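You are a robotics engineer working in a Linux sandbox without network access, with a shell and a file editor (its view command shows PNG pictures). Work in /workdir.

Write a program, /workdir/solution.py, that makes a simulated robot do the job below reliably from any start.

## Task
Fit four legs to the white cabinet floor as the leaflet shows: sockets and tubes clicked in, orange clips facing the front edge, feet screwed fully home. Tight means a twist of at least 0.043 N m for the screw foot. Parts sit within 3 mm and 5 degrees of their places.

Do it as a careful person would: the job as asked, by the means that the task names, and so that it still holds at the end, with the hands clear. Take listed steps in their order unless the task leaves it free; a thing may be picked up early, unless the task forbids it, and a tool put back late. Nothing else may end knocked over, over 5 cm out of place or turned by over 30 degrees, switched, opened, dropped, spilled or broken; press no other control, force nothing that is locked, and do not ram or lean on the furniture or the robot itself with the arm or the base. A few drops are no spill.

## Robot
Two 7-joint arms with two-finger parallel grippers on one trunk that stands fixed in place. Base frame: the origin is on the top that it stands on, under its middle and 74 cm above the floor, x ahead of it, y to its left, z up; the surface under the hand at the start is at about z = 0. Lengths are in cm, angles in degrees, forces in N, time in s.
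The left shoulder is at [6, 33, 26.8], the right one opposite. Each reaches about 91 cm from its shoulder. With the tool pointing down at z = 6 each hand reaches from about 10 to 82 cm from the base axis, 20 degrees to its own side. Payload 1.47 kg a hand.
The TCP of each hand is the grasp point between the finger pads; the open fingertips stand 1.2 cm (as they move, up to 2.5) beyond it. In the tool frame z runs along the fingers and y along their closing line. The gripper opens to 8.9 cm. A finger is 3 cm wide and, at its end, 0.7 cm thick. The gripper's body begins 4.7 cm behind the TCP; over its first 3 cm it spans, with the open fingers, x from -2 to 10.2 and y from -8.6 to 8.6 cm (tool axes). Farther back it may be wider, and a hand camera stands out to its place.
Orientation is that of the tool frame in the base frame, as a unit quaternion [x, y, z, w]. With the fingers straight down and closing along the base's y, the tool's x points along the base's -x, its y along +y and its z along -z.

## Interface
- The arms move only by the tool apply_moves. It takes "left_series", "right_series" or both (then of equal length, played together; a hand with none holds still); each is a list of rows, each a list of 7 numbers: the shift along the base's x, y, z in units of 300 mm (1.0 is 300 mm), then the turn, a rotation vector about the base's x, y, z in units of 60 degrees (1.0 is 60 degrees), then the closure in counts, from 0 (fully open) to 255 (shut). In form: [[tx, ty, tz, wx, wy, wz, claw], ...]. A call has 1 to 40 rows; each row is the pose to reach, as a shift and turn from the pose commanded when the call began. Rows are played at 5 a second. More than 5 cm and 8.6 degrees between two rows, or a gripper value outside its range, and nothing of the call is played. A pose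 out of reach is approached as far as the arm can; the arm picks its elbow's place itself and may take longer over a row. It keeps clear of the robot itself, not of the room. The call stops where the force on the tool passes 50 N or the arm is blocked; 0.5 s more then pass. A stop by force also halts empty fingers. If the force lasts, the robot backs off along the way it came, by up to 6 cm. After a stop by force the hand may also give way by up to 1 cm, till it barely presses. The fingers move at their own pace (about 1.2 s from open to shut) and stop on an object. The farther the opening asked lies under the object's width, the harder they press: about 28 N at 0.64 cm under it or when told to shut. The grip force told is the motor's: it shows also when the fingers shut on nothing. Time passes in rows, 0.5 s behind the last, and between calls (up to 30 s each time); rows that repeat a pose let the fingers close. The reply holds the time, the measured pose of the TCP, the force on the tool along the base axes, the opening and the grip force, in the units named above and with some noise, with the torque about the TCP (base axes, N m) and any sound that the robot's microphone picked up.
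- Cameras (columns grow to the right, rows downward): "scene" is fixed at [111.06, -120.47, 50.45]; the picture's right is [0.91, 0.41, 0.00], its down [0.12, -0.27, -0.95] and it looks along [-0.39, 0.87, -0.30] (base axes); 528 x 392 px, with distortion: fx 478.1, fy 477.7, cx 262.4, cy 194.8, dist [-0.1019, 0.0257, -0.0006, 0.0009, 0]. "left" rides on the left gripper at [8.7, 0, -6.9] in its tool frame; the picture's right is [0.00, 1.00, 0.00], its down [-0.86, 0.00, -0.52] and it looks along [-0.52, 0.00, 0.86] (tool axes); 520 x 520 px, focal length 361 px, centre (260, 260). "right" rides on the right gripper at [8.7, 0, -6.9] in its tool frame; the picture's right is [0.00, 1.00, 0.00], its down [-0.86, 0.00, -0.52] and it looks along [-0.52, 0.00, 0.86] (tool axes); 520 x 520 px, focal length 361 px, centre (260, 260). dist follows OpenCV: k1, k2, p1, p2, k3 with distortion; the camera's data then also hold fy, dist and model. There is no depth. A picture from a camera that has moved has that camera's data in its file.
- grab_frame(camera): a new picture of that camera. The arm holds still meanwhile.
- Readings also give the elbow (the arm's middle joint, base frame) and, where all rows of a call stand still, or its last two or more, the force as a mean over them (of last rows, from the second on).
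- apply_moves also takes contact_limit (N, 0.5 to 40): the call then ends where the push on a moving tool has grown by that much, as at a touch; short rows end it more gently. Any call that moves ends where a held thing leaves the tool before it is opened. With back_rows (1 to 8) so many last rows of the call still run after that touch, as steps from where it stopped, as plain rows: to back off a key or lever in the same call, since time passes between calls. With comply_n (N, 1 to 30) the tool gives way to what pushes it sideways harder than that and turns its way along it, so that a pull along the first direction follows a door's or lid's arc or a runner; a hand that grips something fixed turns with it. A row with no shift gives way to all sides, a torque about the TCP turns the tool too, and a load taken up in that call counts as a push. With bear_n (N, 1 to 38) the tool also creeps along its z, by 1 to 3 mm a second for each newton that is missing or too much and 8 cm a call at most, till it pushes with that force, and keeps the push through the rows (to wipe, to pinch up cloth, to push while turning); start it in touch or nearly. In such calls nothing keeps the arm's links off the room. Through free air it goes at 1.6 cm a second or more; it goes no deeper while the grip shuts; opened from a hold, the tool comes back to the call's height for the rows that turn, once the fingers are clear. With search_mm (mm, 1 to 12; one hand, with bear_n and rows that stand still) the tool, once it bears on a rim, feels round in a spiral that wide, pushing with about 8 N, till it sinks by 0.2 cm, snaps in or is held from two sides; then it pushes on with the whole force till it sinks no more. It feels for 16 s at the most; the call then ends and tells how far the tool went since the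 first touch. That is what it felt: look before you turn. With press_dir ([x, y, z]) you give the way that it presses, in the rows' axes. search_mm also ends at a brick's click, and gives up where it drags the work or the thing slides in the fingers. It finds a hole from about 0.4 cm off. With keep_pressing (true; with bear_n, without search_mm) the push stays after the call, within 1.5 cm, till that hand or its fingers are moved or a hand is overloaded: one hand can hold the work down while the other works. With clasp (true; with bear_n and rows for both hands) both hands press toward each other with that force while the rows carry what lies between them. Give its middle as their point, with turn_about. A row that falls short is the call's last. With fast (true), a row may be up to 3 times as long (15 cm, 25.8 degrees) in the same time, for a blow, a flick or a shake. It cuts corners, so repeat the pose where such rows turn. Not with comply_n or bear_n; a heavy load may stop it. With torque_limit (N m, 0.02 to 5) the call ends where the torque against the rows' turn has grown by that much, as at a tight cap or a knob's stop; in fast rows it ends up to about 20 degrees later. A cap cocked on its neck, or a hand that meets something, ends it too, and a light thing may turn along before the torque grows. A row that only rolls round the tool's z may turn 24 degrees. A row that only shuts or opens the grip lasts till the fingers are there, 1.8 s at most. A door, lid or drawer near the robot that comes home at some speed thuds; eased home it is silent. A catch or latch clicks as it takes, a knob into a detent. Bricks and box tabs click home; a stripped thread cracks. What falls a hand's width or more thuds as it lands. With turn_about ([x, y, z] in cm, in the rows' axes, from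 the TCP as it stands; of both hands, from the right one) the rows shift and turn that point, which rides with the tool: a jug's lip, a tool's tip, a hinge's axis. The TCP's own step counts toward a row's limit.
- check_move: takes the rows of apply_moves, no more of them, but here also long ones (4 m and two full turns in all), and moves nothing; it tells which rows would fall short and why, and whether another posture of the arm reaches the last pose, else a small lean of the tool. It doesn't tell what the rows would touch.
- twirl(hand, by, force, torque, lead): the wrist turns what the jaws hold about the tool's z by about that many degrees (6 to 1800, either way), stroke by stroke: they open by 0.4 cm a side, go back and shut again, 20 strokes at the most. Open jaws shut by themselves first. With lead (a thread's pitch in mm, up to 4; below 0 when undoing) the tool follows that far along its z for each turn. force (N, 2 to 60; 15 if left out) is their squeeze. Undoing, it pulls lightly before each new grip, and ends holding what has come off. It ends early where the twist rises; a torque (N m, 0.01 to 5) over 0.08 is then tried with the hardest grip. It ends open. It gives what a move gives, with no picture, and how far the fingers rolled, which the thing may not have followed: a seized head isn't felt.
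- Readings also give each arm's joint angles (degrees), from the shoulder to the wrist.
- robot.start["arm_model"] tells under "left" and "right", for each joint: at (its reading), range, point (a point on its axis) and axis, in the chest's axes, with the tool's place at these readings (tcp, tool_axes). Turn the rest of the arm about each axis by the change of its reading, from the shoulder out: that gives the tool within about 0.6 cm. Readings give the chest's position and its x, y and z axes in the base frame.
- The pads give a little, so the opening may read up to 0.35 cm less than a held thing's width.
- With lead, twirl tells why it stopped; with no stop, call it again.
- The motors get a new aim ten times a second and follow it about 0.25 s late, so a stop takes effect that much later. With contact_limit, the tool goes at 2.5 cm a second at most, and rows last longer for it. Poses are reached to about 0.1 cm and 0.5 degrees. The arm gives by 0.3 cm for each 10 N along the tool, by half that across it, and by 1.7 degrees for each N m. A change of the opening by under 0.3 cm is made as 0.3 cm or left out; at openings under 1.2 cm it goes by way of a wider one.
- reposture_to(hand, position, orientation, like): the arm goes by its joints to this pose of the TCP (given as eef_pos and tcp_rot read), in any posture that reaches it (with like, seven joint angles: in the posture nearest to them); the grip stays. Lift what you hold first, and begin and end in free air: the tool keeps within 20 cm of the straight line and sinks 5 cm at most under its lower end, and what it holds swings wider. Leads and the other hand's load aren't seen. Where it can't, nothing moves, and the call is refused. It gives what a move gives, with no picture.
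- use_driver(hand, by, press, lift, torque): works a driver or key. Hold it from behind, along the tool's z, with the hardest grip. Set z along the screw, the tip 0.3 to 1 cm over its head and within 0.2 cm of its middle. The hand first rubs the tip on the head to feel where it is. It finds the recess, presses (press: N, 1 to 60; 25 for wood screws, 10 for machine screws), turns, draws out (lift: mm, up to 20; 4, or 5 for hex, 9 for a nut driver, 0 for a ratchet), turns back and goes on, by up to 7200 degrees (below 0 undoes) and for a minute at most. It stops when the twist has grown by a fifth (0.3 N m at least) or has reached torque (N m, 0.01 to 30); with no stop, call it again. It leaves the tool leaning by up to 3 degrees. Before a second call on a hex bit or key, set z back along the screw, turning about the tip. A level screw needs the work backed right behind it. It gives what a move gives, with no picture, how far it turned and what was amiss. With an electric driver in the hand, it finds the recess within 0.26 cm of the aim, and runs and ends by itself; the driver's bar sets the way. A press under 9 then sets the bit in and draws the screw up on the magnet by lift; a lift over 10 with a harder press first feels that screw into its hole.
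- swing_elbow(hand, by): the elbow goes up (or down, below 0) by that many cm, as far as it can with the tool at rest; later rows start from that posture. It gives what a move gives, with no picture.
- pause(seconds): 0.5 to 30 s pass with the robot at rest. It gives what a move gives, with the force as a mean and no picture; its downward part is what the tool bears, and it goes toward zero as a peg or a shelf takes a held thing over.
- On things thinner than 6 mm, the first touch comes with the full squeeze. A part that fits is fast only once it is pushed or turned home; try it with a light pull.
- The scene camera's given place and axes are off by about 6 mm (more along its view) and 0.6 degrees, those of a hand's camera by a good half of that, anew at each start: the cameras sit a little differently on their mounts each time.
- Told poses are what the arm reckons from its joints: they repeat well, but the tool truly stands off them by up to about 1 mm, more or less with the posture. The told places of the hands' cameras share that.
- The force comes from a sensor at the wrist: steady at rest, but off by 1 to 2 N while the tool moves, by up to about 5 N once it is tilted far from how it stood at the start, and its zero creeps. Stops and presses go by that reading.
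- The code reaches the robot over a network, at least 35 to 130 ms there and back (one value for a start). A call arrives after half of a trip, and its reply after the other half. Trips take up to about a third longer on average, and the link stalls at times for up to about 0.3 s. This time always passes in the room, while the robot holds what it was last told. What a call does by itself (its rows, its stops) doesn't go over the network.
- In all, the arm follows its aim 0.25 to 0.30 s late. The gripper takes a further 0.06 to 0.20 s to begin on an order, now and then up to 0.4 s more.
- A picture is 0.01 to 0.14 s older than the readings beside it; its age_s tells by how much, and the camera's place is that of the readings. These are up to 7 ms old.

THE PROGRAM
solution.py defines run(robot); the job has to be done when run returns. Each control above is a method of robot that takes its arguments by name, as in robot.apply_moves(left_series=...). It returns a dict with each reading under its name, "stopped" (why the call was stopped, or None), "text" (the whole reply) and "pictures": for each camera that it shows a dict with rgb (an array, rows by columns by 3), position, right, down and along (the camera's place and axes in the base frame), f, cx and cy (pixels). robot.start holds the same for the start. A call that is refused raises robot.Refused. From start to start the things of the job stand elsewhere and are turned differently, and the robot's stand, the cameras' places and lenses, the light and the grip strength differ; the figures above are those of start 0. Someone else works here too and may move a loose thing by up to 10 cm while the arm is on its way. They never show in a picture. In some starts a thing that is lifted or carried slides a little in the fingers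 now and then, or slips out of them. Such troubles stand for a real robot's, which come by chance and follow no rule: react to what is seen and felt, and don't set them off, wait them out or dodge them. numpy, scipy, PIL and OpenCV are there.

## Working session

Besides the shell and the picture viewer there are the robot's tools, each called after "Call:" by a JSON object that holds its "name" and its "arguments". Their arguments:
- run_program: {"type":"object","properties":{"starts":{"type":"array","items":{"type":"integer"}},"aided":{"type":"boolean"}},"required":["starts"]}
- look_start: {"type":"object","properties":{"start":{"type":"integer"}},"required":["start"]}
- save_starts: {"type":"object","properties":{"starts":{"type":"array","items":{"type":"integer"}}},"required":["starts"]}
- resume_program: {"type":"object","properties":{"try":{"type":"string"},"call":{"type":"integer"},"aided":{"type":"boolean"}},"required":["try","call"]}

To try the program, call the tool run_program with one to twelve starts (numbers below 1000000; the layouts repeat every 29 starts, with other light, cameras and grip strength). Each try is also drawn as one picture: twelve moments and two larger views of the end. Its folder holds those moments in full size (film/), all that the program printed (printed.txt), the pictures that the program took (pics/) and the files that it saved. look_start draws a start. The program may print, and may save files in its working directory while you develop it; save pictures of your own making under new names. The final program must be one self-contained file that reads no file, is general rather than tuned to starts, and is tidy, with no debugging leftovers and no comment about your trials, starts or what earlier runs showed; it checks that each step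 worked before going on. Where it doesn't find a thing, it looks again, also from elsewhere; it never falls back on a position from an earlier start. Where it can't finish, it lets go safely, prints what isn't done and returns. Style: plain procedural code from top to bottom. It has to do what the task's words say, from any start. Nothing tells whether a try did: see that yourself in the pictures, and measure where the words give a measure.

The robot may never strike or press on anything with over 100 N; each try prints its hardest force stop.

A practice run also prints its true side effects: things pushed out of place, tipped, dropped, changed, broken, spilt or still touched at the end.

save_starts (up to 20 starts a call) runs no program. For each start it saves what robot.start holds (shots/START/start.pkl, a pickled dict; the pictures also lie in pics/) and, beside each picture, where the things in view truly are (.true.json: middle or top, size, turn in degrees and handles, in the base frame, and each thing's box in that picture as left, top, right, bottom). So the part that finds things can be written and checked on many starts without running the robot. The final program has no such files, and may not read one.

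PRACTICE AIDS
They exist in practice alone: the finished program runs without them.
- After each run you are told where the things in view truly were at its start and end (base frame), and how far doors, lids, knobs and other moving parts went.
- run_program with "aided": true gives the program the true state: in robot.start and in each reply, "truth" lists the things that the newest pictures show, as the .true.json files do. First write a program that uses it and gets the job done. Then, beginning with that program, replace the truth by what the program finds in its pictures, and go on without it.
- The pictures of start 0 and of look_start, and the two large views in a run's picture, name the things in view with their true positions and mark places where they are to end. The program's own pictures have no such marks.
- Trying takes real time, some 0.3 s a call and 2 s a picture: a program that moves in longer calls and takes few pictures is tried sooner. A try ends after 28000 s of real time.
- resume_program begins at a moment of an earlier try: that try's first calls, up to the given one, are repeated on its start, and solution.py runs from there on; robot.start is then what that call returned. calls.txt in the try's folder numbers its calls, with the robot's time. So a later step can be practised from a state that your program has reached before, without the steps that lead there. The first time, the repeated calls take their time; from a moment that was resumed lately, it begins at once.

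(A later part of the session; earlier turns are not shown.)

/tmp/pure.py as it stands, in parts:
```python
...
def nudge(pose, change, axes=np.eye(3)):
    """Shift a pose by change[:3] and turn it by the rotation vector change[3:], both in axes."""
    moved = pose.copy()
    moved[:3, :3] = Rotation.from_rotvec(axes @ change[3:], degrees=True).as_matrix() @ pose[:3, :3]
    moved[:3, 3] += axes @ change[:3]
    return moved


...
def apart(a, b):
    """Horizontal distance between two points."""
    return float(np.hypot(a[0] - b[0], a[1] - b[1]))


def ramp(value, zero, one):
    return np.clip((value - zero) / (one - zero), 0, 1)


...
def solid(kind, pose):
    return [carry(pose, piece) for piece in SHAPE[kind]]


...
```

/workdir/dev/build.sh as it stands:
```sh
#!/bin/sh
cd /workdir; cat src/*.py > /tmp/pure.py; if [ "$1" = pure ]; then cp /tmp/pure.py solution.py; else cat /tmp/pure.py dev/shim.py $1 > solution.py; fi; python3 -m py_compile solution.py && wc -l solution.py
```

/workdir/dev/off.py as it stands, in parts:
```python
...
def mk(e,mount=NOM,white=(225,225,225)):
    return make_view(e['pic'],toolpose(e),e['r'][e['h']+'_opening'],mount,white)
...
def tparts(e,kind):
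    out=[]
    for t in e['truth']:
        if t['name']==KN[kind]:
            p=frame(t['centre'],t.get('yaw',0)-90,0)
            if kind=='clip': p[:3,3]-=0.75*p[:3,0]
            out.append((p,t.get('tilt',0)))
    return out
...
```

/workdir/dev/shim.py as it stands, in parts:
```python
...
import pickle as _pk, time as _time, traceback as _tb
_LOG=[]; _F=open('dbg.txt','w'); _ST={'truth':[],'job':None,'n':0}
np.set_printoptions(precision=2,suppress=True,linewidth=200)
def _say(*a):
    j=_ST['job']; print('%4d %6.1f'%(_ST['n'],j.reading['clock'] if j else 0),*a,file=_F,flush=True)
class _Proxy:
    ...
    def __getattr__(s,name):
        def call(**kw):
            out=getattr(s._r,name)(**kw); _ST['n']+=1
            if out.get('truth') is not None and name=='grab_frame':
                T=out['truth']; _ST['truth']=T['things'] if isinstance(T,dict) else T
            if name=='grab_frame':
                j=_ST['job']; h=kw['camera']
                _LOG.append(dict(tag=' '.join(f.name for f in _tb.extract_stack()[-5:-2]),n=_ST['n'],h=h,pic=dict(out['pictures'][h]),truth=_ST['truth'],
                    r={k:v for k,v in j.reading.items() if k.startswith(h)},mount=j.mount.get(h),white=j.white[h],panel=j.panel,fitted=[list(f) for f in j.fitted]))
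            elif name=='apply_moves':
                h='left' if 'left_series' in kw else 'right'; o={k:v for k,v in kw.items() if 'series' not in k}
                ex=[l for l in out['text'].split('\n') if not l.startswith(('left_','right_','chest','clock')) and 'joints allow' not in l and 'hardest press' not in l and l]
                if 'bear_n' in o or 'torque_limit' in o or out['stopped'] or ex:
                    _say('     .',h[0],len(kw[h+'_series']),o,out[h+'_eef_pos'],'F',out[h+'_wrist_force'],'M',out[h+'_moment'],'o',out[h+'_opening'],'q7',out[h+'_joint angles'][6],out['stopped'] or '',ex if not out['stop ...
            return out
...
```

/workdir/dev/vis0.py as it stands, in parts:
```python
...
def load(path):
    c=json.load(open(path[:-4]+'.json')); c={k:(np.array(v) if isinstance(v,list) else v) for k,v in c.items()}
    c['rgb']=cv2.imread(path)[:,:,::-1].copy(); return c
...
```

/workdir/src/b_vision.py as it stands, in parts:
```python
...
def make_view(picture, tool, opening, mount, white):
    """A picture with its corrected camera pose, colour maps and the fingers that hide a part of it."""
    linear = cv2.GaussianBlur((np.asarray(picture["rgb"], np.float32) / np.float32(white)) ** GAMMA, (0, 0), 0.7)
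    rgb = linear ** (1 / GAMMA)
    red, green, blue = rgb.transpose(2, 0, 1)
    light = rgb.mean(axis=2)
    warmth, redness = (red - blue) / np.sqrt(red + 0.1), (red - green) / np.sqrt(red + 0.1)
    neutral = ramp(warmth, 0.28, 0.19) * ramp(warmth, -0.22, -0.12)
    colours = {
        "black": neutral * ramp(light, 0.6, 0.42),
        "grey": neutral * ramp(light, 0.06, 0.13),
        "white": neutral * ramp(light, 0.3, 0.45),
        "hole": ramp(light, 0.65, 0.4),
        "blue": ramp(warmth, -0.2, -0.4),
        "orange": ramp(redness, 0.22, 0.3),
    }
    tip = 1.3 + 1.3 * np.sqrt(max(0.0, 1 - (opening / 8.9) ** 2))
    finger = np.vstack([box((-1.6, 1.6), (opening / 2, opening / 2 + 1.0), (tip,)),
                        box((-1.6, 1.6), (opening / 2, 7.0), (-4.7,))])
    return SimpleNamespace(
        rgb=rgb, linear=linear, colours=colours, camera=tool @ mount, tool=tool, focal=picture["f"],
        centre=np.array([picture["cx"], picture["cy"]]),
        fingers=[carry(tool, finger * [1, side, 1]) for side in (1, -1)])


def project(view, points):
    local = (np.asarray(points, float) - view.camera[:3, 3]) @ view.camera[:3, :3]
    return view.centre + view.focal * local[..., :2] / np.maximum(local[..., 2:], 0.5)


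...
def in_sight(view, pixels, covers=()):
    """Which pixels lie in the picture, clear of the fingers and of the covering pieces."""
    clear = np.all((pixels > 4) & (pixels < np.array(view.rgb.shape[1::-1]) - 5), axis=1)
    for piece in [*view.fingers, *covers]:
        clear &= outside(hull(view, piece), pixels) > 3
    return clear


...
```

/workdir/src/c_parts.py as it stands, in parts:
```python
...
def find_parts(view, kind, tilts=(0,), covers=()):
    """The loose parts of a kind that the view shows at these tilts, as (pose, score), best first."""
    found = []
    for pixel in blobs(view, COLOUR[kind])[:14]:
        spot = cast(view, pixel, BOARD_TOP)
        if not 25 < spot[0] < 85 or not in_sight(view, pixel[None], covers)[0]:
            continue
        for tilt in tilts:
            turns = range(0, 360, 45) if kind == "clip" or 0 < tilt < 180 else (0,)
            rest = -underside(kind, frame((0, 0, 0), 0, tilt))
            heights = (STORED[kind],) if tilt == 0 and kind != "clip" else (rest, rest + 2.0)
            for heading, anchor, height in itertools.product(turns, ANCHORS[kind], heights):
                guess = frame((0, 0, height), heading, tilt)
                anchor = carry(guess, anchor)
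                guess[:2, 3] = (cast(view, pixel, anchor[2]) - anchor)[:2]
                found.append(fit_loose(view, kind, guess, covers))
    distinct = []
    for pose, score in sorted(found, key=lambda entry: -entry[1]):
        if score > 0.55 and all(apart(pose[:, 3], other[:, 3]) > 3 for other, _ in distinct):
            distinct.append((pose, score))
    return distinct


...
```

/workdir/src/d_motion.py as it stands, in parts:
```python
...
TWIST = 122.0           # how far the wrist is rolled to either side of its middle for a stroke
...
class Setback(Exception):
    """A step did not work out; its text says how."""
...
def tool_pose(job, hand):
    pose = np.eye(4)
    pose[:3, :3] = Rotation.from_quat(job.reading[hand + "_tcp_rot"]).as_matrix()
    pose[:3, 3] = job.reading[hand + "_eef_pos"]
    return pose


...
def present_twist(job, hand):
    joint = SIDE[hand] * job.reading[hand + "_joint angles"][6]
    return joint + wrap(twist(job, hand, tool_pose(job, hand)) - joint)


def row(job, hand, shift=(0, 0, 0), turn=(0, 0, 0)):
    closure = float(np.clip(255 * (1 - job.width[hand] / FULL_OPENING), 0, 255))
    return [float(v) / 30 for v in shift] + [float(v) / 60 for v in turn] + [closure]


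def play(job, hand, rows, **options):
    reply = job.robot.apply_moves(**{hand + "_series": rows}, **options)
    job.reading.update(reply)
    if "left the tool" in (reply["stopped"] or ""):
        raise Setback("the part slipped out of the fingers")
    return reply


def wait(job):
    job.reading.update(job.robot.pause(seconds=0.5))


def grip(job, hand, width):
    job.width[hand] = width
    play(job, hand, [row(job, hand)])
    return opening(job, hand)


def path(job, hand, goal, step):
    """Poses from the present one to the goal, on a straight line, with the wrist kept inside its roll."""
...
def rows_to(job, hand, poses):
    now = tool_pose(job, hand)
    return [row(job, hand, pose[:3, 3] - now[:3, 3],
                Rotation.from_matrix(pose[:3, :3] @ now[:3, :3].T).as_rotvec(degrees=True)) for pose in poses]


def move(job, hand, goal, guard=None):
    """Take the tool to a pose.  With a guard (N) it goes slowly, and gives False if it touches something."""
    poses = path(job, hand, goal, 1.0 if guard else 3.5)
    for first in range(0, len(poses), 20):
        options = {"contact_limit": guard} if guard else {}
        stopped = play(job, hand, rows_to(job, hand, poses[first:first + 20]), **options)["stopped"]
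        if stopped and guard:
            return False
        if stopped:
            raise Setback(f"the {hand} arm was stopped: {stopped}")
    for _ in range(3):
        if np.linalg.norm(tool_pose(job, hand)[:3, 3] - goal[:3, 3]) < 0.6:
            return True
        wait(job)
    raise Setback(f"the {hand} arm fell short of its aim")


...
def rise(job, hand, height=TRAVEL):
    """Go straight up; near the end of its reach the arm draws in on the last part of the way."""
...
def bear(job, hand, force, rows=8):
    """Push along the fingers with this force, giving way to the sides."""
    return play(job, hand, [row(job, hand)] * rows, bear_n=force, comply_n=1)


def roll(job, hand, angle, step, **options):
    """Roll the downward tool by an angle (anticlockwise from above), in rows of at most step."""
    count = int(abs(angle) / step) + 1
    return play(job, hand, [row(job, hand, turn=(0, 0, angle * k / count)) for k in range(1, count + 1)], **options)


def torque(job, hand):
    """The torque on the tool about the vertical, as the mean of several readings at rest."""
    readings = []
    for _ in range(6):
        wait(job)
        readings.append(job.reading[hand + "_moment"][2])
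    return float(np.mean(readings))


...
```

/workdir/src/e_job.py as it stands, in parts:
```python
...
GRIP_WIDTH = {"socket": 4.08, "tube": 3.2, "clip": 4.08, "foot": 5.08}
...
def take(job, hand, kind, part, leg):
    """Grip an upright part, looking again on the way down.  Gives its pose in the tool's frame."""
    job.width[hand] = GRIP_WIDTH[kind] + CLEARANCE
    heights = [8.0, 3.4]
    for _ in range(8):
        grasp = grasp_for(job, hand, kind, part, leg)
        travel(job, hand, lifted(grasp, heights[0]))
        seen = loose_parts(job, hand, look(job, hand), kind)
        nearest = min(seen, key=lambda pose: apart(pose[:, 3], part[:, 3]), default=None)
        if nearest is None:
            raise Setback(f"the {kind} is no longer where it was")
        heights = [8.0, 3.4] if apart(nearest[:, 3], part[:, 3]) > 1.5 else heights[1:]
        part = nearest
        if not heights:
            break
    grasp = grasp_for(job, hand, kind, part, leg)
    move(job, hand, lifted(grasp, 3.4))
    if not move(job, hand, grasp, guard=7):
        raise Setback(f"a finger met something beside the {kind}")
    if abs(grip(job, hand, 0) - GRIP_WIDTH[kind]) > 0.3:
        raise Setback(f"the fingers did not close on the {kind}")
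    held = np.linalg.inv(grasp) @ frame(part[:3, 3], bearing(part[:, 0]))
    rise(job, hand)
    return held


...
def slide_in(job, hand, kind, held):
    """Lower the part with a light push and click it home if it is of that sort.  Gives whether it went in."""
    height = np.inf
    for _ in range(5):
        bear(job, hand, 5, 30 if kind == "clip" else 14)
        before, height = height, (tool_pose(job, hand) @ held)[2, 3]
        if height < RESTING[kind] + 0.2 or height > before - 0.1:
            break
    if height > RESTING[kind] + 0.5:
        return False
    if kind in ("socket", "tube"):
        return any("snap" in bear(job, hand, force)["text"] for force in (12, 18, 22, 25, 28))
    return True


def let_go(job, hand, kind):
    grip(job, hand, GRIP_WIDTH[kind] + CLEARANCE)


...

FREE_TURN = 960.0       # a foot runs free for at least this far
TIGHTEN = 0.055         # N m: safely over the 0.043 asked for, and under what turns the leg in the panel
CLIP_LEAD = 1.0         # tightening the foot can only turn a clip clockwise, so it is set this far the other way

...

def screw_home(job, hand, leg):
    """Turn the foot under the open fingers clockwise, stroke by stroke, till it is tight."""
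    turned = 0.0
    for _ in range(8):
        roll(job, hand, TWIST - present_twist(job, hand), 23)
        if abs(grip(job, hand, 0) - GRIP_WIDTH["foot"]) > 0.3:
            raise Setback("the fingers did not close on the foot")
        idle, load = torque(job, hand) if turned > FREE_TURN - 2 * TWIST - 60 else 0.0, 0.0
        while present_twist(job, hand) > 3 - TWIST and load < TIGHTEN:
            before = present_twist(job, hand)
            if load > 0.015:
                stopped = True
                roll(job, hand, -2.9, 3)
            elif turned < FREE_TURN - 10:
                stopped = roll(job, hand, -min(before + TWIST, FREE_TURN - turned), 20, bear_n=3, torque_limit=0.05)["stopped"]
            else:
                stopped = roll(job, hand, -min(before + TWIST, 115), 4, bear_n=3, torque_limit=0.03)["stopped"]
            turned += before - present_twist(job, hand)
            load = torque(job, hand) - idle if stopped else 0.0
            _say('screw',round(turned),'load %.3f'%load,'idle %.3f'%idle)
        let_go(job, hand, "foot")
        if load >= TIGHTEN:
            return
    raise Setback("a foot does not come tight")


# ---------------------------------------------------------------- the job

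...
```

```bash
cd /workdir; python3 - <<'E'
def sub(f,a,b):
    s=open(f).read(); assert s.count(a)==1,(f,a,s.count(a)); open(f,'w').write(s.replace(a,b))
sub('src/b_vision.py','''"orange": ramp(redness, 0.22, 0.3),''','''"orange": np.maximum(ramp(redness, 0.22, 0.3), ramp((red - green) / (red + 0.02), 0.5, 0.6)),''')
sub('src/c_parts.py','''        if score > 0.55 and all(''','''        if score > (0.4 if kind == "clip" else 0.55) and all(''')
sub('dev/shim.py',"if 'bear_n' in o or 'torque_limit' in o or out['stopped'] or ex:","if VERBOSE or 'bear_n' in o or 'torque_limit' in o or out['stopped'] or ex:")
sub('dev/shim.py',"_LOG=[];","VERBOSE=False; _LOG=[];")
E
python3 - <<'E'
exec(open('/workdir/dev/off.py').read())
for f in sorted(glob.glob('/workdir/runs/01[45]_*/log.pkl')):
    L=pickle.load(open(f,'rb'))
    for e in L:
        if ('take' in e['tag'] or 'overview' in e['tag']) and e['mount'] is not None:
            v=mk(e,e['mount'],e['white'])
            T=[p for p,_ in tparts(e,'clip') if p[2,3]<4 and in_sight(v,project(v,np.vstack(solid('clip',p)))).mean()>.9]
            if T and (e['n']%3==0 or apart(v.tool[:,3],T[0][:,3])<2):
                F=find_parts(v,'clip')
                print(f[14:25],e['n'],'z%.0f'%v.tool[2,3],[(round(float(s),2),min((p[:3,3]-t[:3,3] for t in T),key=np.linalg.norm)) for p,s in F])
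E
cat > /tmp/x.py <<'E'
VERBOSE=True
def assemble(job):
    _ST['job']=job; h='left'; job.working=h; job.width[h]=0
    _say('start',job.reading['left_eef_pos'],job.reading['left_wrist_force'])
    wait(job); _say('wait',job.reading['left_eef_pos'],job.reading['left_wrist_force'])
    let_go(job,h,'socket')
    wait(job); _say('wait',job.reading['left_eef_pos'],job.reading['left_wrist_force'])
    grip(job,h,0)
    r=play(job,h,[row(job,h,(-.1,-.1,0))]); print(r['text'])
    move(job,h,nudge(tool_pose(job,h),np.r_[-2,-1,0,0,0,0]),guard=15)
    let_go(job,h,'socket')
    rise(job,h)
E
dev/build.sh /tmp/x.py
```

```text
014_start15 36 z36 [(0.86, array([ 0.01, -0.21, -0.51]))]
014_start15 63 z36 [(0.88, array([ 0.3 , -0.26, -1.24]))]
014_start15 66 z13 [(0.91, array([-0.05, -0.15, -0.02]))]
014_start15 90 z36 [(0.8, array([ 0.24,  0.01, -0.64]))]
014_start15 93 z13 [(0.88, array([-0.03, -0.04, -0.17]))]
014_start15 117 z36 [(0.78, array([ 0.27, -0.21, -0.71]))]
014_start15 120 z13 [(0.93, array([ 0.06,  0.1 , -0.05]))]
014_start15 243 z36 [(0.85, array([ 0.01, -0.04, -0.54]))]
014_start15 246 z12 [(0.94, array([ 0.05, -0.04, -0.02]))]
014_start15 248 z8 [(0.95, array([ 0.02, -0.03, -0.05]))]
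014_start15 274 z12 [(0.73, array([ 0.06, -0.01, -0.03]))]
014_start15 281 z12 [(0.73, array([ 0.03, -0.09, -0.2 ]))]
014_start15 285 z36 [(0.85, array([ 0.24, -0.08, -0.52]))]
014_start15 288 z12 [(0.74, array([ 0.02, -0.06, -0.13]))]
014_start15 295 z12 [(0.71, array([ 0.08,  0.01, -0.01]))]
014_start15 302 z12 [(0.7, array([ 0.09,  0.07, -0.06]))]
014_start7/ 36 z36 [(0.9, array([ 0.05, -0.08, -0.03]))]
014_start7/ 60 z36 [(0.91, array([ 0.02,  0.06, -0.16]))]
014_start7/ 63 z13 [(0.93, array([-0.02,  0.04, -0.06]))]
014_start7/ 96 z9 []
014_start7/ 141 z36 [(0.83, array([ 0.13,  0.  , -0.21]))]
014_start7/ 216 z36 [(0.92, array([ 0.03,  0.01, -0.12]))]
014_start7/ 243 z36 [(0.89, array([ 0.06,  0.03, -0.19]))]
014_start7/ 246 z13 [(0.92, array([-0.02,  0.03, -0.1 ]))]
014_start7/ 248 z8 [(0.94, array([-0.01,  0.03, -0.04]))]
014_start7/ 274 z13 [(0.98, array([ 0.06,  0.04, -0.04]))]
014_start7/ 276 z8 [(0.98, array([-0.01,  0.06, -0.1 ]))]
015_start15 36 z36 [(0.84, array([ 0.28, -0.33, -1.29]))]
015_start15 39 z13 [(0.9, array([ 0.02, -0.08, -0.19]))]
015_start15 66 z36 [(0.9, array([ 0.23, -0.29, -1.23]))]
015_start15 69 z13 [(0.91, array([-0.03, -0.15, -0.1 ]))]
015_start15 96 z36 [(0.83, array([ 0.22, -0.06, -0.52]))]
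015_start15 99 z13 [(0.77, array([-0.03, -0.05, -0.17]))]
015_start15 123 z36 [(0.85, array([ 0.18, -0.12, -0.57]))]
015_start15 126 z13 [(0.94, array([-0.02,  0.02, -0.04]))]
015_start15 177 z36 [(0.77, array([-0.01, -0.05, -0.13]))]
015_start15 207 z36 [(0.87, array([ 0.05, -0.16, -0.43]))]
015_start15 237 z36 [(0.83, array([ 0.08, -0.11, -0.48]))]
015_start15 266 z13 [(0.97, array([ 0.06, -0.09,  0.05]))]
015_start15 268 z8 [(0.93, array([ 0.02, -0.09, -0.02]))]
015_start15 292 z13 [(0.73, array([ 0.03, -0.02, -0.1 ]))]
015_start15 299 z12 [(0.72, array([ 0.02, -0.1 , -0.19]))]
015_start15 303 z36 [(0.8, array([ 0.32, -0.1 , -0.6 ]))]
015_start15 306 z12 [(0.73, array([ 0.07, -0.07, -0.12]))]
015_start15 313 z12 [(0.71, array([ 0.07, -0.03, -0.04]))]
015_start15 320 z12 [(0.77, array([ 0.08, -0.  , -0.05]))]
015_start2/ 66 z36 [(0.97, array([ 0.08,  0.31, -0.69]))]
015_start2/ 126 z36 [(0.95, array([ 0.02, -0.27, -0.57]))]
015_start2/ 129 z13 [(0.94, array([-0.02, -0.03, -0.1 ]))]
015_start2/ 183 z36 [(0.92, array([ 0.31, -0.85, -2.56]))]
015_start2/ 213 z36 [(0.68, array([ 0.25, -0.39, -0.84]))]
015_start2/ 243 z36 [(0.73, array([ 0.19, -0.34, -0.76]))]
015_start2/ 273 z36 [(0.77, array([ 0.1 , -0.31, -0.63]))]
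015_start2/ 276 z12 [(0.98, array([ 0.06,  0.04, -0.03]))]
015_start2/ 278 z8 [(0.97, array([ 0.01,  0.07, -0.09]))]
015_start2/ 301 z10 [(0.98, array([-0.02, -0.1 , -0.09]))]
015_start2/ 303 z8 [(0.88, array([-0.02, -0.15, -0.04]))]
015_start7/ 99 z36 [(0.89, array([ 0.03, -0.06, -0.1 ]))]
015_start7/ 126 z36 [(0.9, array([ 0.03,  0.14, -0.16]))]
015_start7/ 129 z13 [(0.94, array([ 0.01, -0.  , -0.1 ]))]
1035 solution.py/workdir/src/b_vision.py:211: RuntimeWarning: Mean of empty slice.
  return float(sample(view.colours[colour], pixels[seen]).mean()) if seen.mean() > 0.5 else 0.0
numpy/_core/_methods.py:144: RuntimeWarning: invalid value encountered in scalar divide
  ret = ret.dtype.type(ret / rcount)
```

Call:
{"name": "resume_program", "arguments": {"try": "runs/015_start7", "call": 59, "aided": true}}

```text
start 7: the program ran to its end; ended at 110 s after 10 calls; force stops 0; side effects: none; picture: runs/016_start7/film.png
truly, at the start (base frame, cm): cabinet floor panel middle [55.7, -9.8, 0.9], turned -2.0 degrees; toe kick clip middle [65.5, -40.6, 2.9], turned -170.0 degrees; toe kick clip middle [67.8, 17.8, 2.9], turned -10.0 degrees; leg socket middle [58.7, -47.0, 3.2], turned 100.0 degrees; leg tube middle [51.3, -48.3, 4.7], turned 100.0 degrees; screw foot middle [43.7, -49.6, 2.9], turned 100.0 degrees; leg socket middle [59.5, 15.6, 3.2], turned 80.0 degrees; leg tube middle [52.1, 16.9, 4.7], turned 80.0 degrees; screw foot middle [44.5, 18.2, 2.9], turned 80.0 degrees; leg socket middle [57.2, -38.3, 3.2], turned 100.0 degrees; leg tube middle [49.8, -39.6, 4.7], turned 100.0 degrees; screw foot middle [42.2, -40.9, 2.9], turned 100.0 degrees; leg socket middle [61.0, 24.3, 3.2], turned 80.0 degrees; leg tube middle [53.7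, 25.6, 4.7], turned 80.0 degrees; screw foot middle [46.1, 26.9, 2.9], turned 80.0 degrees; leg leaflet middle [22.7, -0.9, 13.3], turned 86.0 degrees
truly, at the end (base frame, cm): cabinet floor panel middle [55.1, -10.1, 0.9], turned -2.0 degrees; toe kick clip middle [65.5, -40.6, 2.9], turned -170.0 degrees; toe kick clip middle [67.8, 17.9, 2.9], turned -10.0 degrees; leg socket middle [58.7, -47.0, 3.2], turned 100.0 degrees; leg tube middle [51.3, -48.3, 4.7], turned 100.0 degrees; screw foot middle [43.7, -49.6, 2.9], turned 100.0 degrees; leg socket middle [59.5, 15.6, 3.2], turned 80.0 degrees; leg tube middle [52.1, 16.9, 4.7], turned 80.0 degrees; screw foot middle [44.5, 18.2, 2.9], turned 80.0 degrees; leg socket middle [57.2, -38.3, 3.2], turned 100.0 degrees; leg tube middle [49.8, -39.6, 4.7], turned 100.0 degrees; screw foot middle [42.2, -40.9, 2.9], turned 100.0 degrees; leg socket middle [40.8, -18.0, 2.8], turned 34.0 degrees; leg tube middle [53.7, 25.6, 4.7], turned 80.0 degrees; screw foot middle [46.1, 26.9, 2.9], turned 80.0 degrees; teal crew t-shirt middle [22.8, -51.3, 4.4], its own corners (two of the hem, then the upper outer ends) [[32.2, -50.5, 0.3], [21.8, -53.2, 0.2], [30.9, -38.4, 1.2], [29.7, -57.2, 0.1]], the middle of its top edge [11.8, -48.1, 0.4], 12% lying open
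clock: 99.6
left_eef_pos: [41.37, -17.88, 4.8]
left_tcp_rot: [0.886, -0.464, 0.008, 0.004]
left_wrist_force: [1.0, 1.3, 20.2]
left_moment: [-0.01, -0.04, -0.01]
left_opening: 4.07
left_finger_force: 27.6
left_joint angles: [41.7, 41.5, 16.9, 90.2, -14.7, 49.4, 8.7]
left_elbow: [22.3, 16.41, 45.4]
right_eef_pos: [40.05, -42.99, 29.95]
right_tcp_rot: [0.99, -0.143, 0.001, 0.001]
right_wrist_force: [-0.1, 0.2, -0.3]
right_moment: [-0.01, 0.01, 0.0]
right_opening: 8.89
right_finger_force: 0.0
right_joint angles: [-18.9, -24.2, 2.1, 128.7, 0.8, 75.4, -0.8]
right_elbow: [-0.81, -30.51, 55.7]
left joints allow a turn about the tool's z of: [200.0, -200.0]
chest position: [-0.01, -0.01, 26.81]
chest axes: [[1.0, 0.0, 0.0003], [0.0, 1.0, -0.0001], [-0.0003, 0.0001, 1.0]]
All four legs are fitted.
```

```bash
cd /workdir; cut -c1-420 runs/016_start7/dbg.txt
```

```text
   0   93.6 start [41.38, -17.88, 4.8] [-0.6, 0.2, 20.6]
   1   94.7 wait [41.38, -17.88, 4.8] [-0.7, 0.1, 20.4]
   2   94.7      . l 1 {} [41.37, -17.87, 4.79] F [0.0, -0.2, 0.3] M [0.03, -0.01, 0.01] o 6.19 q7 8.6  []
   3   97.4 wait [41.37, -17.88, 4.8] [-0.1, -0.1, 0.1]
   4   97.4      . l 1 {} [41.37, -17.87, 4.81] F [-0.2, 0.0, 0.7] M [0.04, -0.02, 0.02] o 4.07 q7 8.6  []
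   5   98.8      . l 1 {} [41.37, -17.88, 4.8] F [1.0, 1.3, 20.2] M [-0.01, -0.04, -0.01] o 4.07 q7 8.7  []
   6   99.6      . l 3 {'contact_limit': 15} [40.74, -18.07, 4.75] F [-5.2, 0.3, 1.6] M [0.03, 0.21, 0.01] o 4.07 q7 10.0 stopped in row 3 (left hand): the force on the tool changed by as much as was asked; the commanded pose now lies on the row's line, as far along as the tool got 
   7  101.2      . l 1 {} [40.74, -18.07, 4.75] F [0.0, -0.2, -0.1] M [0.05, 0.01, 0.01] o 6.19 q7 9.9  []
   8  103.0      . l 5 {} [41.17, -17.93, 21.0] F [0.2, -0.3, 0.2] M [0.04, 0.02, 0.01] o 6.19 q7 7.0  []
   9  104.8      . l 2 {} [41.12, -17.92, 25.02] F [0.2, 0.2, 0.1] M [-0.01, 0.02, 0.01] o 6.19 q7 6.5  []
  10  105.8      . l 18 {} [40.0, 43.05, 30.03] F [0.1, -0.2, 0.0] M [0.04, 0.0, 0.01] o 6.19 q7 6.2  []
```

```bash
cd /workdir; python3 - <<'E'
def sub(f,a,b):
    s=open(f).read(); assert s.count(a)==1,(f,a,s.count(a)); open(f,'w').write(s.replace(a,b))
sub('src/d_motion.py','''    for _ in range(3):
        if np.linalg.norm(tool_pose(job, hand)[:3, 3] - goal[:3, 3]) < 0.6:
            return True
        wait(job)
    raise Setback(f"the {hand} arm fell short of its aim")
''','''    if 0.4 < np.linalg.norm(tool_pose(job, hand)[:3, 3] - goal[:3, 3]) < 3:
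        wait(job)
        play(job, hand, rows_to(job, hand, path(job, hand, goal, 1.0)), contact_limit=guard or 10)
    if np.linalg.norm(tool_pose(job, hand)[:3, 3] - goal[:3, 3]) > 1.0:
        raise Setback(f"the {hand} arm fell short of its aim")
    return True
''')
sub('src/d_motion.py','''    for _ in range(6):
        wait(job)''','''    for _ in range(8):
        wait(job)''')
sub('src/b_vision.py','if seen.mean() > 0.5 else 0.0','if 2 * seen.sum() > len(seen) else 0.0')
sub('src/e_job.py','''        return any("snap" in bear(job, hand, force)["text"] for force in (12, 18, 22, 25, 28))
''','''        clicked = any("snap" in bear(job, hand, force)["text"] for force in (12, 18, 22, 25, 28))
        bear(job, hand, 2)
        return clicked
''')
s=open('src/e_job.py').read()
a=s.index('def screw_home'); b=s.index('# ---------------------------------------------------------------- the job')
s=s[:a]+'''def tighten(job, hand, idle):
    """Go on in small steps from where the foot began to bind.  Gives whether it came tight."""
    loads = [0.0]
    for step in range(9):
        roll(job, hand, -2.9, 3)
        loads.append(torque(job, hand) - idle)
        _say('load %.3f'%loads[-1],'idle %.3f'%idle)
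        load = np.mean(loads[-2:])
        if load > TIGHT + 0.013 or (step >= 2 and load < 0.012):
            break
    return load > TIGHT + 0.005


def screw_home(job, hand, leg):
    """Turn the foot under the open fingers clockwise, stroke by stroke, till it is tight."""
    turned = 0.0
    for _ in range(9):
        roll(job, hand, TWIST - present_twist(job, hand), 23)
        if abs(grip(job, hand, 0) - GRIP_WIDTH["foot"]) > 0.3:
            raise Setback("the fingers did not close on the foot")
        if turned < FREE_TURN:
            reply = roll(job, hand, -2 * TWIST, 20, bear_n=3, torque_limit=0.05)
            turned = FREE_TURN if reply["stopped"] else turned + 2 * TWIST
        else:
            idle = torque(job, hand)
            if roll(job, hand, -155, 4, bear_n=3, torque_limit=0.03)["stopped"] and tighten(job, hand, idle):
                let_go(job, hand, "foot")
                return
        let_go(job, hand, "foot")
    raise Setback("a foot does not come tight")


'''+s[b:]
s=s.replace('''FREE_TURN = 960.0       # a foot runs free for at least this far
TIGHTEN = 0.055         # N m: safely over the 0.043 asked for, and under what turns the leg in the panel
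''','''FREE_TURN = 950.0       # a foot runs free for about this far
TIGHT = 0.043           # N m; not much more than this turns the whole leg in the panel
''')
open('src/e_job.py','w').write(s)
E
dev/build.sh
```

```text
1032 solution.py
```

Call:
{"name": "run_program", "arguments": {"starts": [7,2,15,9,14,3], "aided": true}}

```text
start 7: the program ran to its end; ended at 1100 s after 749 calls; force stops 0; side effects: none; picture: runs/017_start7/film.png
truly, at the start (base frame, cm): cabinet floor panel middle [55.7, -9.8, 0.9], turned -2.0 degrees; toe kick clip middle [65.5, -40.6, 2.9], turned -170.0 degrees; toe kick clip middle [67.8, 17.8, 2.9], turned -10.0 degrees; leg socket middle [58.7, -47.0, 3.2], turned 100.0 degrees; leg tube middle [51.3, -48.3, 4.7], turned 100.0 degrees; screw foot middle [43.7, -49.6, 2.9], turned 100.0 degrees; leg socket middle [59.5, 15.6, 3.2], turned 80.0 degrees; leg tube middle [52.1, 16.9, 4.7], turned 80.0 degrees; screw foot middle [44.5, 18.2, 2.9], turned 80.0 degrees; leg socket middle [57.2, -38.3, 3.2], turned 100.0 degrees; leg tube middle [49.8, -39.6, 4.7], turned 100.0 degrees; screw foot middle [42.2, -40.9, 2.9], turned 100.0 degrees; leg socket middle [61.0, 24.3, 3.2], turned 80.0 degrees; leg tube middle [53.7, 25.6, 4.7], turned 80.0 degrees; screw foot middle [46.1, 26.9, 2.9], turned 80.0 degrees; leg leaflet middle [22.7, -0.9, 13.3], turned 86.0 degrees
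truly, at the end (base frame, cm): cabinet floor panel middle [52.1, -11.5, 0.9], turned -3.0 degrees; toe kick clip middle [65.7, -21.3, 5.7], turned -3.0 degrees; toe kick clip middle [37.6, -20.1, 5.7], turned -3.0 degrees; leg socket middle [66.4, -3.6, 2.8], turned 135.0 degrees; leg tube middle [66.4, -3.6, 6.6], turned 140.0 degrees; screw foot middle [65.6, -20.6, 9.8], turned 130.0 degrees; leg socket middle [38.5, -2.3, 2.8], turned 51.0 degrees; leg tube middle [38.5, -2.3, 6.6], turned 53.0 degrees; screw foot middle [42.0, -7.2, 4.3], turned 26.0 degrees; leg socket middle [65.6, -20.6, 2.8], turned 111.0 degrees; leg tube middle [65.6, -20.6, 6.6], turned 114.0 degrees; screw foot middle [66.4, -3.6, 9.8], turned 133.0 degrees; leg socket middle [37.7, -19.3, 2.8], turned 31.0 degrees; leg tube middle [37.7, -19.3, 6.6], turned 27.0 degrees; screw foot middle [37.7, -19.3, 9.8], turned 28.0 degrees; teal crew t-shirt middle [22.8, -51.3, 4.4], its own corners (two of the hem, then the upper outer ends) [[32.2, -50.5, 0.3], [21.8, -53.2, 0.2], [30.9, -38.4, 1.2], [29.7, -57.2, 0.1]], the middle of its top edge [11.8, -48.1, 0.4], 12% lying open
Setback: the foot would not go in.
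Setback: the foot is no longer where it was.
Setback: the foot is no longer where it was.
Setback: the foot is no longer where it was.
Setback: the foot is no longer where it was.
Stopped: the foot could not be fitted.

start 2: the program ran to its end; ended at 1106 s after 788 calls; force stops 0; side effects: none; picture: runs/017_start2/film.png
truly, at the start (base frame, cm): cabinet floor panel middle [54.9, -20.1, 0.9], turned 88.0 degrees; toe kick clip middle [64.8, -56.7, 2.9], turned 166.0 degrees; toe kick clip middle [64.8, 12.7, 2.9], turned 1.0 degrees; leg socket middle [56.0, -59.8, 3.2], turned 76.0 degrees; leg tube middle [48.8, -58.0, 4.7], turned 76.0 degrees; screw foot middle [41.3, -56.1, 2.9], turned 76.0 degrees; leg socket middle [57.1, 8.8, 3.2], turned 91.0 degrees; leg tube middle [49.6, 8.7, 4.7], turned 91.0 degrees; screw foot middle [41.9, 8.5, 2.9], turned 91.0 degrees; leg socket middle [58.2, -51.3, 3.2], turned 76.0 degrees; leg tube middle [50.9, -49.5, 4.7], turned 76.0 degrees; screw foot middle [43.4, -47.6, 2.9], turned 76.0 degrees; leg socket middle [56.9, 17.6, 3.2], turned 91.0 degrees; leg tube middle [49.4, 17.5, 4.7], turned 91.0 degrees; screw foot middle [41.7, 17.3, 2.9], turned 91.0 degrees; left leg board middle [53.2, -54.6, 1.1], turned 76.0 degrees
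truly, at the end (base frame, cm): cabinet floor panel middle [53.0, -17.6, 0.9], turned 88.0 degrees; toe kick clip middle [61.7, -31.9, 5.7], turned 86.0 degrees; toe kick clip middle [62.8, -3.9, 5.7], turned 86.0 degrees; leg socket middle [44.0, -31.2, 2.8], turned 100.0 degrees; leg tube middle [44.0, -31.2, 6.6], turned 103.0 degrees; screw foot middle [44.0, -31.2, 9.8], turned 106.0 degrees; leg socket middle [62.0, -3.9, 2.8], turned 80.0 degrees; leg tube middle [45.0, -3.3, 6.6], turned 74.0 degrees; screw foot middle [45.0, -3.3, 9.8], turned 79.0 degrees; leg socket middle [61.0, -31.9, 2.8], turned 93.0 degrees; leg tube middle [61.0, -31.9, 6.6], turned 94.0 degrees; screw foot middle [61.0, -31.9, 9.8], turned 95.0 degrees; leg socket middle [45.0, -3.3, 2.8], turned 60.0 degrees; leg tube middle [62.0, -3.9, 6.6], turned 75.0 degrees; screw foot middle [62.0, -3.9, 9.8], turned 79.0 degrees; left leg board middle [53.2, -54.6, 1.1], turned 76.0 degrees
All four legs are fitted.

start 15: the program ran to its end; ended at 1229 s after 816 calls; force stops 0; side effects: none; picture: runs/017_start15/film.png
truly, at the start (base frame, cm): cabinet floor panel middle [53.2, -6.8, 0.9], turned -88.0 degrees; toe kick clip middle [64.7, -48.1, 2.9], turned 160.0 degrees; toe kick clip middle [66.7, 22.3, 2.9], turned -1.0 degrees; leg socket middle [55.7, -50.4, 3.2], turned 70.0 degrees; leg tube middle [48.6, -47.8, 4.7], turned 70.0 degrees; screw foot middle [41.3, -45.3, 2.9], turned 70.0 degrees; leg socket middle [58.8, 18.7, 3.2], turned 89.0 degrees; leg tube middle [51.3, 18.8, 4.7], turned 89.0 degrees; screw foot middle [43.6, 18.9, 2.9], turned 89.0 degrees; leg socket middle [58.6, -42.1, 3.2], turned 70.0 degrees; leg tube middle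 [51.5, -39.6, 4.7], turned 70.0 degrees; screw foot middle [44.3, -37.0, 2.9], turned 70.0 degrees; leg socket middle [58.9, 27.5, 3.2], turned 89.0 degrees; leg tube middle [51.4, 27.6, 4.7], turned 89.0 degrees; screw foot middle [39.1, 34.1, 2.5], turned 84.0 degrees; leg leaflet middle [22.8, -2.3, 13.3], turned 83.0 degrees
truly, at the end (base frame, cm): cabinet floor panel middle [52.3, -6.7, 0.9], turned -89.0 degrees; toe kick clip middle [43.5, -20.8, 5.7], turned -105.0 degrees; toe kick clip middle [42.9, 7.1, 5.7], turned -90.0 degrees; leg socket middle [44.2, -20.9, 2.8], turned 92.0 degrees; leg tube middle [44.2, -20.9, 6.6], turned 92.0 degrees; screw foot middle [44.2, -20.9, 9.8], turned 92.0 degrees; leg socket middle [60.5, 7.5, 2.8], turned 72.0 degrees; leg tube middle [60.5, 7.5, 6.6], turned 74.0 degrees; screw foot middle [60.5, 7.5, 9.8], turned 78.0 degrees; leg socket middle [61.1, -20.5, 2.8], turned 92.0 degrees; leg tube middle [61.1, -20.5, 6.6], turned 91.0 degrees; screw foot middle [44.3, -37.0, 2.9], turned 70.0 degrees; leg socket middle [43.5, 7.1, 2.8], turned 57.0 degrees; leg tube middle [43.5, 7.1, 6.6], turned 65.0 degrees; screw foot middle [43.5, 7.1, 9.8], turned 42.0 degrees; left leg board middle [53.3, -44.9, 1.1], turned 70.0 degrees
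Setback: the foot is no longer where it was.
Setback: the foot is no longer where it was.
Stopped: a clip does not face the front.

start 9: the program ran to its end; ended at 1256 s after 925 calls; force stops 0; side effects: none; picture: runs/017_start9/film.png
truly, at the start (base frame, cm): cabinet floor panel middle [55.4, -14.9, 0.9], turned -7.0 degrees; toe kick clip middle [68.6, -43.7, 2.9], turned 172.0 degrees; toe kick clip middle [67.7, 16.9, 2.9], turned -12.0 degrees; leg socket middle [60.2, -47.7, 3.2], turned 82.0 degrees; leg tube middle [52.8, -46.7, 4.7], turned 82.0 degrees; screw foot middle [45.2, -45.6, 2.9], turned 82.0 degrees; leg socket middle [59.3, 14.9, 3.2], turned 78.0 degrees; leg tube middle [52.0, 16.5, 4.7], turned 78.0 degrees; screw foot middle [44.5, 18.1, 2.9], turned 78.0 degrees; leg socket middle [61.4, -39.0, 3.2], turned 82.0 degrees; leg tube middle [54.0, -38.0, 4.7], turned 82.0 degrees; screw foot middle [46.4, -36.9, 2.9], turned 82.0 degrees; leg socket middle [61.1, 23.5, 3.2], turned 78.0 degrees; leg tube middle [53.8, 25.1, 4.7], turned 78.0 degrees; screw foot middle [45.3, 32.5, 2.5], turned -87.0 degrees; right leg board middle [56.3, 20.1, 1.1], turned 78.0 degrees
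truly, at the end (base frame, cm): cabinet floor panel middle [53.1, -15.5, 0.9], turned -7.0 degrees; toe kick clip middle [65.9, -26.4, 5.7], turned -8.0 degrees; toe kick clip middle [38.1, -22.9, 5.7], turned -9.0 degrees; leg socket middle [68.0, -8.9, 2.8], turned 111.0 degrees; leg tube middle [68.0, -8.9, 6.6], turned 113.0 degrees; screw foot middle [68.0, -8.9, 9.8], turned 113.0 degrees; leg socket middle [40.3, -5.3, 2.8], turned 44.0 degrees; leg tube middle [40.3, -5.3, 6.6], turned 45.0 degrees; screw foot middle [40.3, -5.3, 9.8], turned 46.0 degrees; leg socket middle [65.9, -25.7, 2.8], turned 90.0 degrees; leg tube middle [65.9, -25.7, 6.6], turned 89.0 degrees; screw foot middle [65.9, -25.7, 9.8], turned 90.0 degrees; leg socket middle [38.1, -22.2, 2.8], turned 22.0 degrees; leg tube middle [38.1, -22.2, 6.6], turned 21.0 degrees; screw foot middle [38.1, -22.2, 9.8], turned -153.0 degrees; teal crew t-shirt middle [22.8, -51.3, 4.4], its own corners (two of the hem, then the upper outer ends) [[32.2, -50.5, 0.3], [21.8, -53.2, 0.2], [30.9, -38.4, 1.2], [29.7, -57.2, 0.1]], the middle of its top edge [11.8, -48.1, 0.4], 12% lying open
All four legs are fitted.

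start 14: the program ran to its end; ended at 1246 s after 859 calls; force stops 0; side effects: legs leaflet is still touched; picture: runs/017_start14/film.png
truly, at the start (base frame, cm): cabinet floor panel middle [55.7, -3.1, 0.9], turned -176.0 degrees; toe kick clip middle [63.6, -41.3, 2.9], turned 171.0 degrees; toe kick clip middle [65.5, 22.4, 2.9], turned -9.0 degrees; leg socket middle [55.1, -45.2, 3.2], turned 81.0 degrees; leg tube middle [47.7, -44.1, 4.7], turned 81.0 degrees; screw foot middle [40.1, -43.0, 2.9], turned 81.0 degrees; leg socket middle [57.2, 20.1, 3.2], turned 81.0 degrees; leg tube middle [49.8, 21.3, 4.7], turned 81.0 degrees; screw foot middle [42.2, 22.6, 2.9], turned 81.0 degrees; leg socket middle [56.5, -36.5, 3.2], turned 81.0 degrees; leg tube middle [49.0, -35.4, 4.7], turned 81.0 degrees; screw foot middle [41.4, -34.3, 2.9], turned 81.0 degrees; leg socket middle [58.7, 28.8, 3.2], turned 81.0 degrees; leg tube middle [51.3, 30.0, 4.7], turned 81.0 degrees; screw foot middle [43.7, 31.3, 2.9], turned 81.0 degrees; right leg board middle [54.0, 25.1, 1.1], turned 81.0 degrees
truly, at the end (base frame, cm): cabinet floor panel middle [54.3, -2.7, 0.9], turned -176.0 degrees; toe kick clip middle [39.6, 5.4, 5.7], turned -177.0 degrees; toe kick clip middle [67.6, 7.5, 5.7], turned -178.0 degrees; leg socket middle [68.9, -10.1, 2.8], turned 100.0 degrees; leg tube middle [68.9, -10.1, 6.6], turned 102.0 degrees; screw foot middle [68.9, -10.1, 9.8], turned 102.0 degrees; leg socket middle [67.6, 6.9, 2.8], turned 68.0 degrees; leg tube middle [41.0, -12.3, 6.6], turned 39.0 degrees; screw foot middle [67.6, 6.9, 9.8], turned 70.0 degrees; leg socket middle [39.7, 4.7, 2.8], turned 126.0 degrees; leg tube middle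 [39.7, 4.7, 6.6], turned 128.0 degrees; screw foot middle [39.7, 4.7, 9.8], turned 127.0 degrees; leg socket middle [41.0, -12.3, 2.8], turned 28.0 degrees; leg tube middle [67.6, 6.9, 6.6], turned 58.0 degrees; screw foot middle [41.0, -12.3, 9.8], turned 26.0 degrees; left leg board middle [51.8, -40.3, 1.1], turned 81.0 degrees
All four legs are fitted.

start 3: the program ran to its end; ended at 1139 s after 798 calls; force stops 0; side effects: none; picture: runs/017_start3/film.png
truly, at the start (base frame, cm): cabinet floor panel middle [50.9, -7.9, 0.9], turned 95.0 degrees; toe kick clip middle [63.0, -39.8, 2.9], turned -170.0 degrees; toe kick clip middle [68.8, 25.1, 2.9], turned -4.0 degrees; leg socket middle [56.2, -46.2, 3.2], turned 100.0 degrees; leg tube middle [48.9, -47.5, 4.7], turned 100.0 degrees; screw foot middle [41.3, -48.9, 2.9], turned 100.0 degrees; leg socket middle [60.8, 21.9, 3.2], turned 86.0 degrees; leg tube middle [53.3, 22.4, 4.7], turned 86.0 degrees; screw foot middle [40.4, 22.6, 2.5], turned 61.0 degrees; leg socket middle [54.7, -37.5, 3.2], turned 100.0 degrees; leg tube middle [47.3, -38.9, 4.7], turned 100.0 degrees; screw foot middle [39.7, -40.2, 2.9], turned 100.0 degrees; leg socket middle [61.3, 30.7, 3.2], turned 86.0 degrees; leg tube middle [53.8, 31.2, 4.7], turned 86.0 degrees; screw foot middle [46.2, 31.6, 2.9], turned 86.0 degrees; leg leaflet middle [21.8, -5.4, 13.3], turned 91.0 degrees
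truly, at the end (base frame, cm): cabinet floor panel middle [49.7, -7.5, 0.9], turned 96.0 degrees; toe kick clip middle [60.3, -20.4, 5.7], turned 96.0 degrees; toe kick clip middle [57.3, 7.4, 5.7], turned 93.0 degrees; leg socket middle [42.8, -22.4, 2.8], turned 127.0 degrees; leg tube middle [42.8, -22.4, 6.6], turned 130.0 degrees; screw foot middle [42.8, -22.4, 9.8], turned 135.0 degrees; leg socket middle [39.7, 5.4, 2.8], turned 58.0 degrees; leg tube middle [39.7, 5.4, 6.6], turned 58.0 degrees; screw foot middle [56.6, 7.3, 9.8], turned 49.0 degrees; leg socket middle [59.7, -20.5, 2.8], turned 111.0 degrees; leg tube middle [59.7, -20.5, 6.6], turned 112.0 degrees; screw foot middle [59.7, -20.5, 9.8], turned 116.0 degrees; leg socket middle [56.5, 7.3, 2.8], turned 59.0 degrees; leg tube middle [56.6, 7.3, 6.6], turned 59.0 degrees; screw foot middle [39.7, 5.4, 9.8], turned 47.0 degrees; left leg board middle [51.5, -42.6, 1.1], turned 100.0 degrees
All four legs are fitted.
```

```bash
cd /workdir; grep -c leant runs/017*/dbg.txt; grep -h leant runs/017*/dbg.txt | cut -c1-230 | head -8; for s in 2 3 9 14 15; do grep -h -E ' load |clip turn|ok screw' runs/017_start$s/dbg.txt | awk '/load/{printf "%s ",$4} /clip turn/{printf "[clip %s true %s] ",$5,$7} /screw/{printf "| "} END{print ""}'; done; grep -B22 '!! insert' runs/017_start7/dbg.txt | cut -c1-200
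```

```text
runs/017_start14/dbg.txt:0
runs/017_start15/dbg.txt:0
runs/017_start2/dbg.txt:0
runs/017_start3/dbg.txt:0
runs/017_start7/dbg.txt:0
runs/017_start9/dbg.txt:0
[clip 1.1 true 1.0] [clip 0.7 true 1.0] 0.018 0.034 0.035 0.045 0.039 0.048 0.046 0.075 | [clip -2.3 true -2.0] 0.015 0.030 0.026 0.043 0.051 0.040 0.052 0.058 0.062 | 0.021 0.010 0.030 0.024 0.030 0.033 0.055 0.037 0.066 | [clip -1.3 true -2.0] 0.040 0.039 0.046 0.037 0.056 0.054 0.068 | 
[clip 1.2 true 2.0] [clip 0.2 true 1.0] 0.018 0.031 0.031 0.055 0.046 0.053 0.044 0.069 | [clip -3.0 true -3.0] 0.035 0.029 0.029 0.046 0.030 0.053 0.060 | 0.019 0.031 0.031 0.044 0.039 0.036 0.054 0.053 0.055 | [clip -8.0 true -7.0] [clip -1.3 true -1.0] 0.022 0.035 0.037 0.040 0.051 0.031 0.068 0.066 | 
[clip 1.3 true 1.0] [clip 1.2 true 1.0] 0.013 0.036 0.036 0.036 0.044 0.040 0.055 0.068 | [clip -4.3 true -5.0] [clip -1.3 true -2.0] 0.021 0.019 0.018 0.015 0.026 0.024 0.016 0.034 0.039 0.035 0.029 0.039 0.034 0.041 0.041 0.066 0.059 | 0.009 0.028 0.021 0.031 0.031 0.046 0.049 0.056 0.046 | [clip -5.5 true -6.0] [clip -1.5 true -2.0] 0.028 0.034 0.035 0.046 0.052 0.039 0.050 0.060 0.077 | 
[clip 0.9 true 1.0] [clip 0.9 true 1.0] 0.020 0.036 0.030 0.040 0.038 0.048 0.038 0.055 0.050 | [clip -2.5 true -2.0] 0.034 0.025 0.044 0.030 0.053 0.011 0.065 0.060 | 0.020 0.031 0.036 0.045 0.056 0.040 0.048 0.055 0.074 | [clip -4.0 true -3.0] [clip -1.4 true -1.0] 0.008 0.015 0.030 0.030 0.029 0.044 0.037 0.040 0.055 0.066 0.044 0.068 0.064 | 
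[clip 2.1 true 2.0] [clip 1.0 true 2.0] 0.019 0.021 0.022 0.036 0.029 0.045 0.044 0.055 0.061 | [clip -3.6 true -3.0] [clip -1.4 true -1.0] 0.024 0.031 0.033 0.041 0.035 0.051 0.041 0.056 0.049 | 0.008 0.018 0.034 0.034 0.034 0.025 0.031 0.035 0.023 0.061 0.071 | [clip -12.8 true -13.0] [clip -13.1 true -13.0] [clip -14.7 true -15.0] [clip -14.7 true -15.0] [clip -16.3 true -16.0] [clip -16.3 true -16.0] 
 665  984.0 load 0.073 idle 0.013
 666  985.4 ok screw_home ['left', 0]
 670  989.8   leg 0 [ 37.65 -19.29] local [-0.01 -0.  ] err [-0.05  0.01] panel err [-0.09  0.12] 0.6 [52.1, -11.5, 0.9] -3.0
 670  989.8   clip turn -0.7 true 0.0 [ 37.64 -19.35   5.7 ]
 670  989.8 ok face_clip ['left', 0]
 673  994.5   found foot z36 [('[44.26 17.95  2.1 ]', 0, 0, 0.72, '[-0.24 -0.25 -0.8 ]')]
 673  994.5 ok search ['left', 'foot']
 676  997.9   found foot z13 [('[44.5  18.13  2.8 ]', 0, 0, 0.89, '[-0.   -0.07 -0.1 ]')]
 678  999.1   found foot z9 [('[44.54 18.15  2.82]', 0, 0, 0.84, '[ 0.04 -0.05 -0.08]')]
 682 1006.0 ok take ['left', 'foot', 2]
 685 1008.6   held foot [0.67 0.02 2.43] lean 0.5 err [ 0.62  0.03 -0.4 ] true tilt 0 
 685 1008.6   leg 2 [38.4  -2.32] local [-0.02  0.01] err [-0.1  -0.02] panel err [-0.05  0.09] 0.6 [52.1, -11.5, 0.9] -3.0
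 691 1013.7      . l 14 {'bear_n': 5, 'comply_n': 1} [37.91, -1.82, 16.09] F [-0.2, 0.4, 4.8] M [0.05, 0.11, 0.03] o 5.04 q7 1.9  []
 692 1017.1      . l 14 {'bear_n': 5, 'comply_n': 1} [37.92, -1.83, 16.08] F [-0.1, 0.3, 4.9] M [0.05, 0.12, 0.03] o 5.04 q7 1.9  []
 695 1022.2   held foot [0.82 0.03 2.33] lean 0.3 err [ 0.78  0.03 -0.45] true tilt 0 
 695 1022.2   leg 2 [38.43 -2.34] local [-0.02  0.01] err [-0.07 -0.04] panel err [-0.03  0.06] 0.6 [52.1, -11.5, 0.9] -3.0
 699 1025.6      . l 14 {'bear_n': 5, 'comply_n': 1} [37.93, -1.76, 16.06] F [-0.4, 0.6, 4.8] M [0.0, 0.09, 0.03] o 5.04 q7 1.3  []
 700 1029.0      . l 14 {'bear_n': 5, 'comply_n': 1} [37.93, -1.76, 16.06] F [-0.3, 0.5, 4.5] M [-0.01, 0.08, 0.04] o 5.04 q7 1.3  []
 703 1034.2   held foot [0.82 0.01 2.33] lean 0.2 err [ 0.78  0.1  -0.49] true tilt 0 
 703 1034.2   leg 2 [38.41 -2.37] local [-0.02  0.02] err [-0.09 -0.07] panel err [-0.04  0.04] 0.6 [52.1, -11.5, 0.9] -3.0
 707 1037.6      . l 14 {'bear_n': 5, 'comply_n': 1} [37.86, -1.73, 16.08] F [0.2, -0.1, 4.0] M [0.02, 0.05, 0.04] o 5.04 q7 1.4  []
 708 1041.0      . l 14 {'bear_n': 5, 'comply_n': 1} [37.87, -1.73, 16.08] F [0.2, 0.0, 3.8] M [0.0, 0.04, 0.03] o 5.04 q7 1.4  []
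 709 1045.3 !! insert the foot would not go in
```

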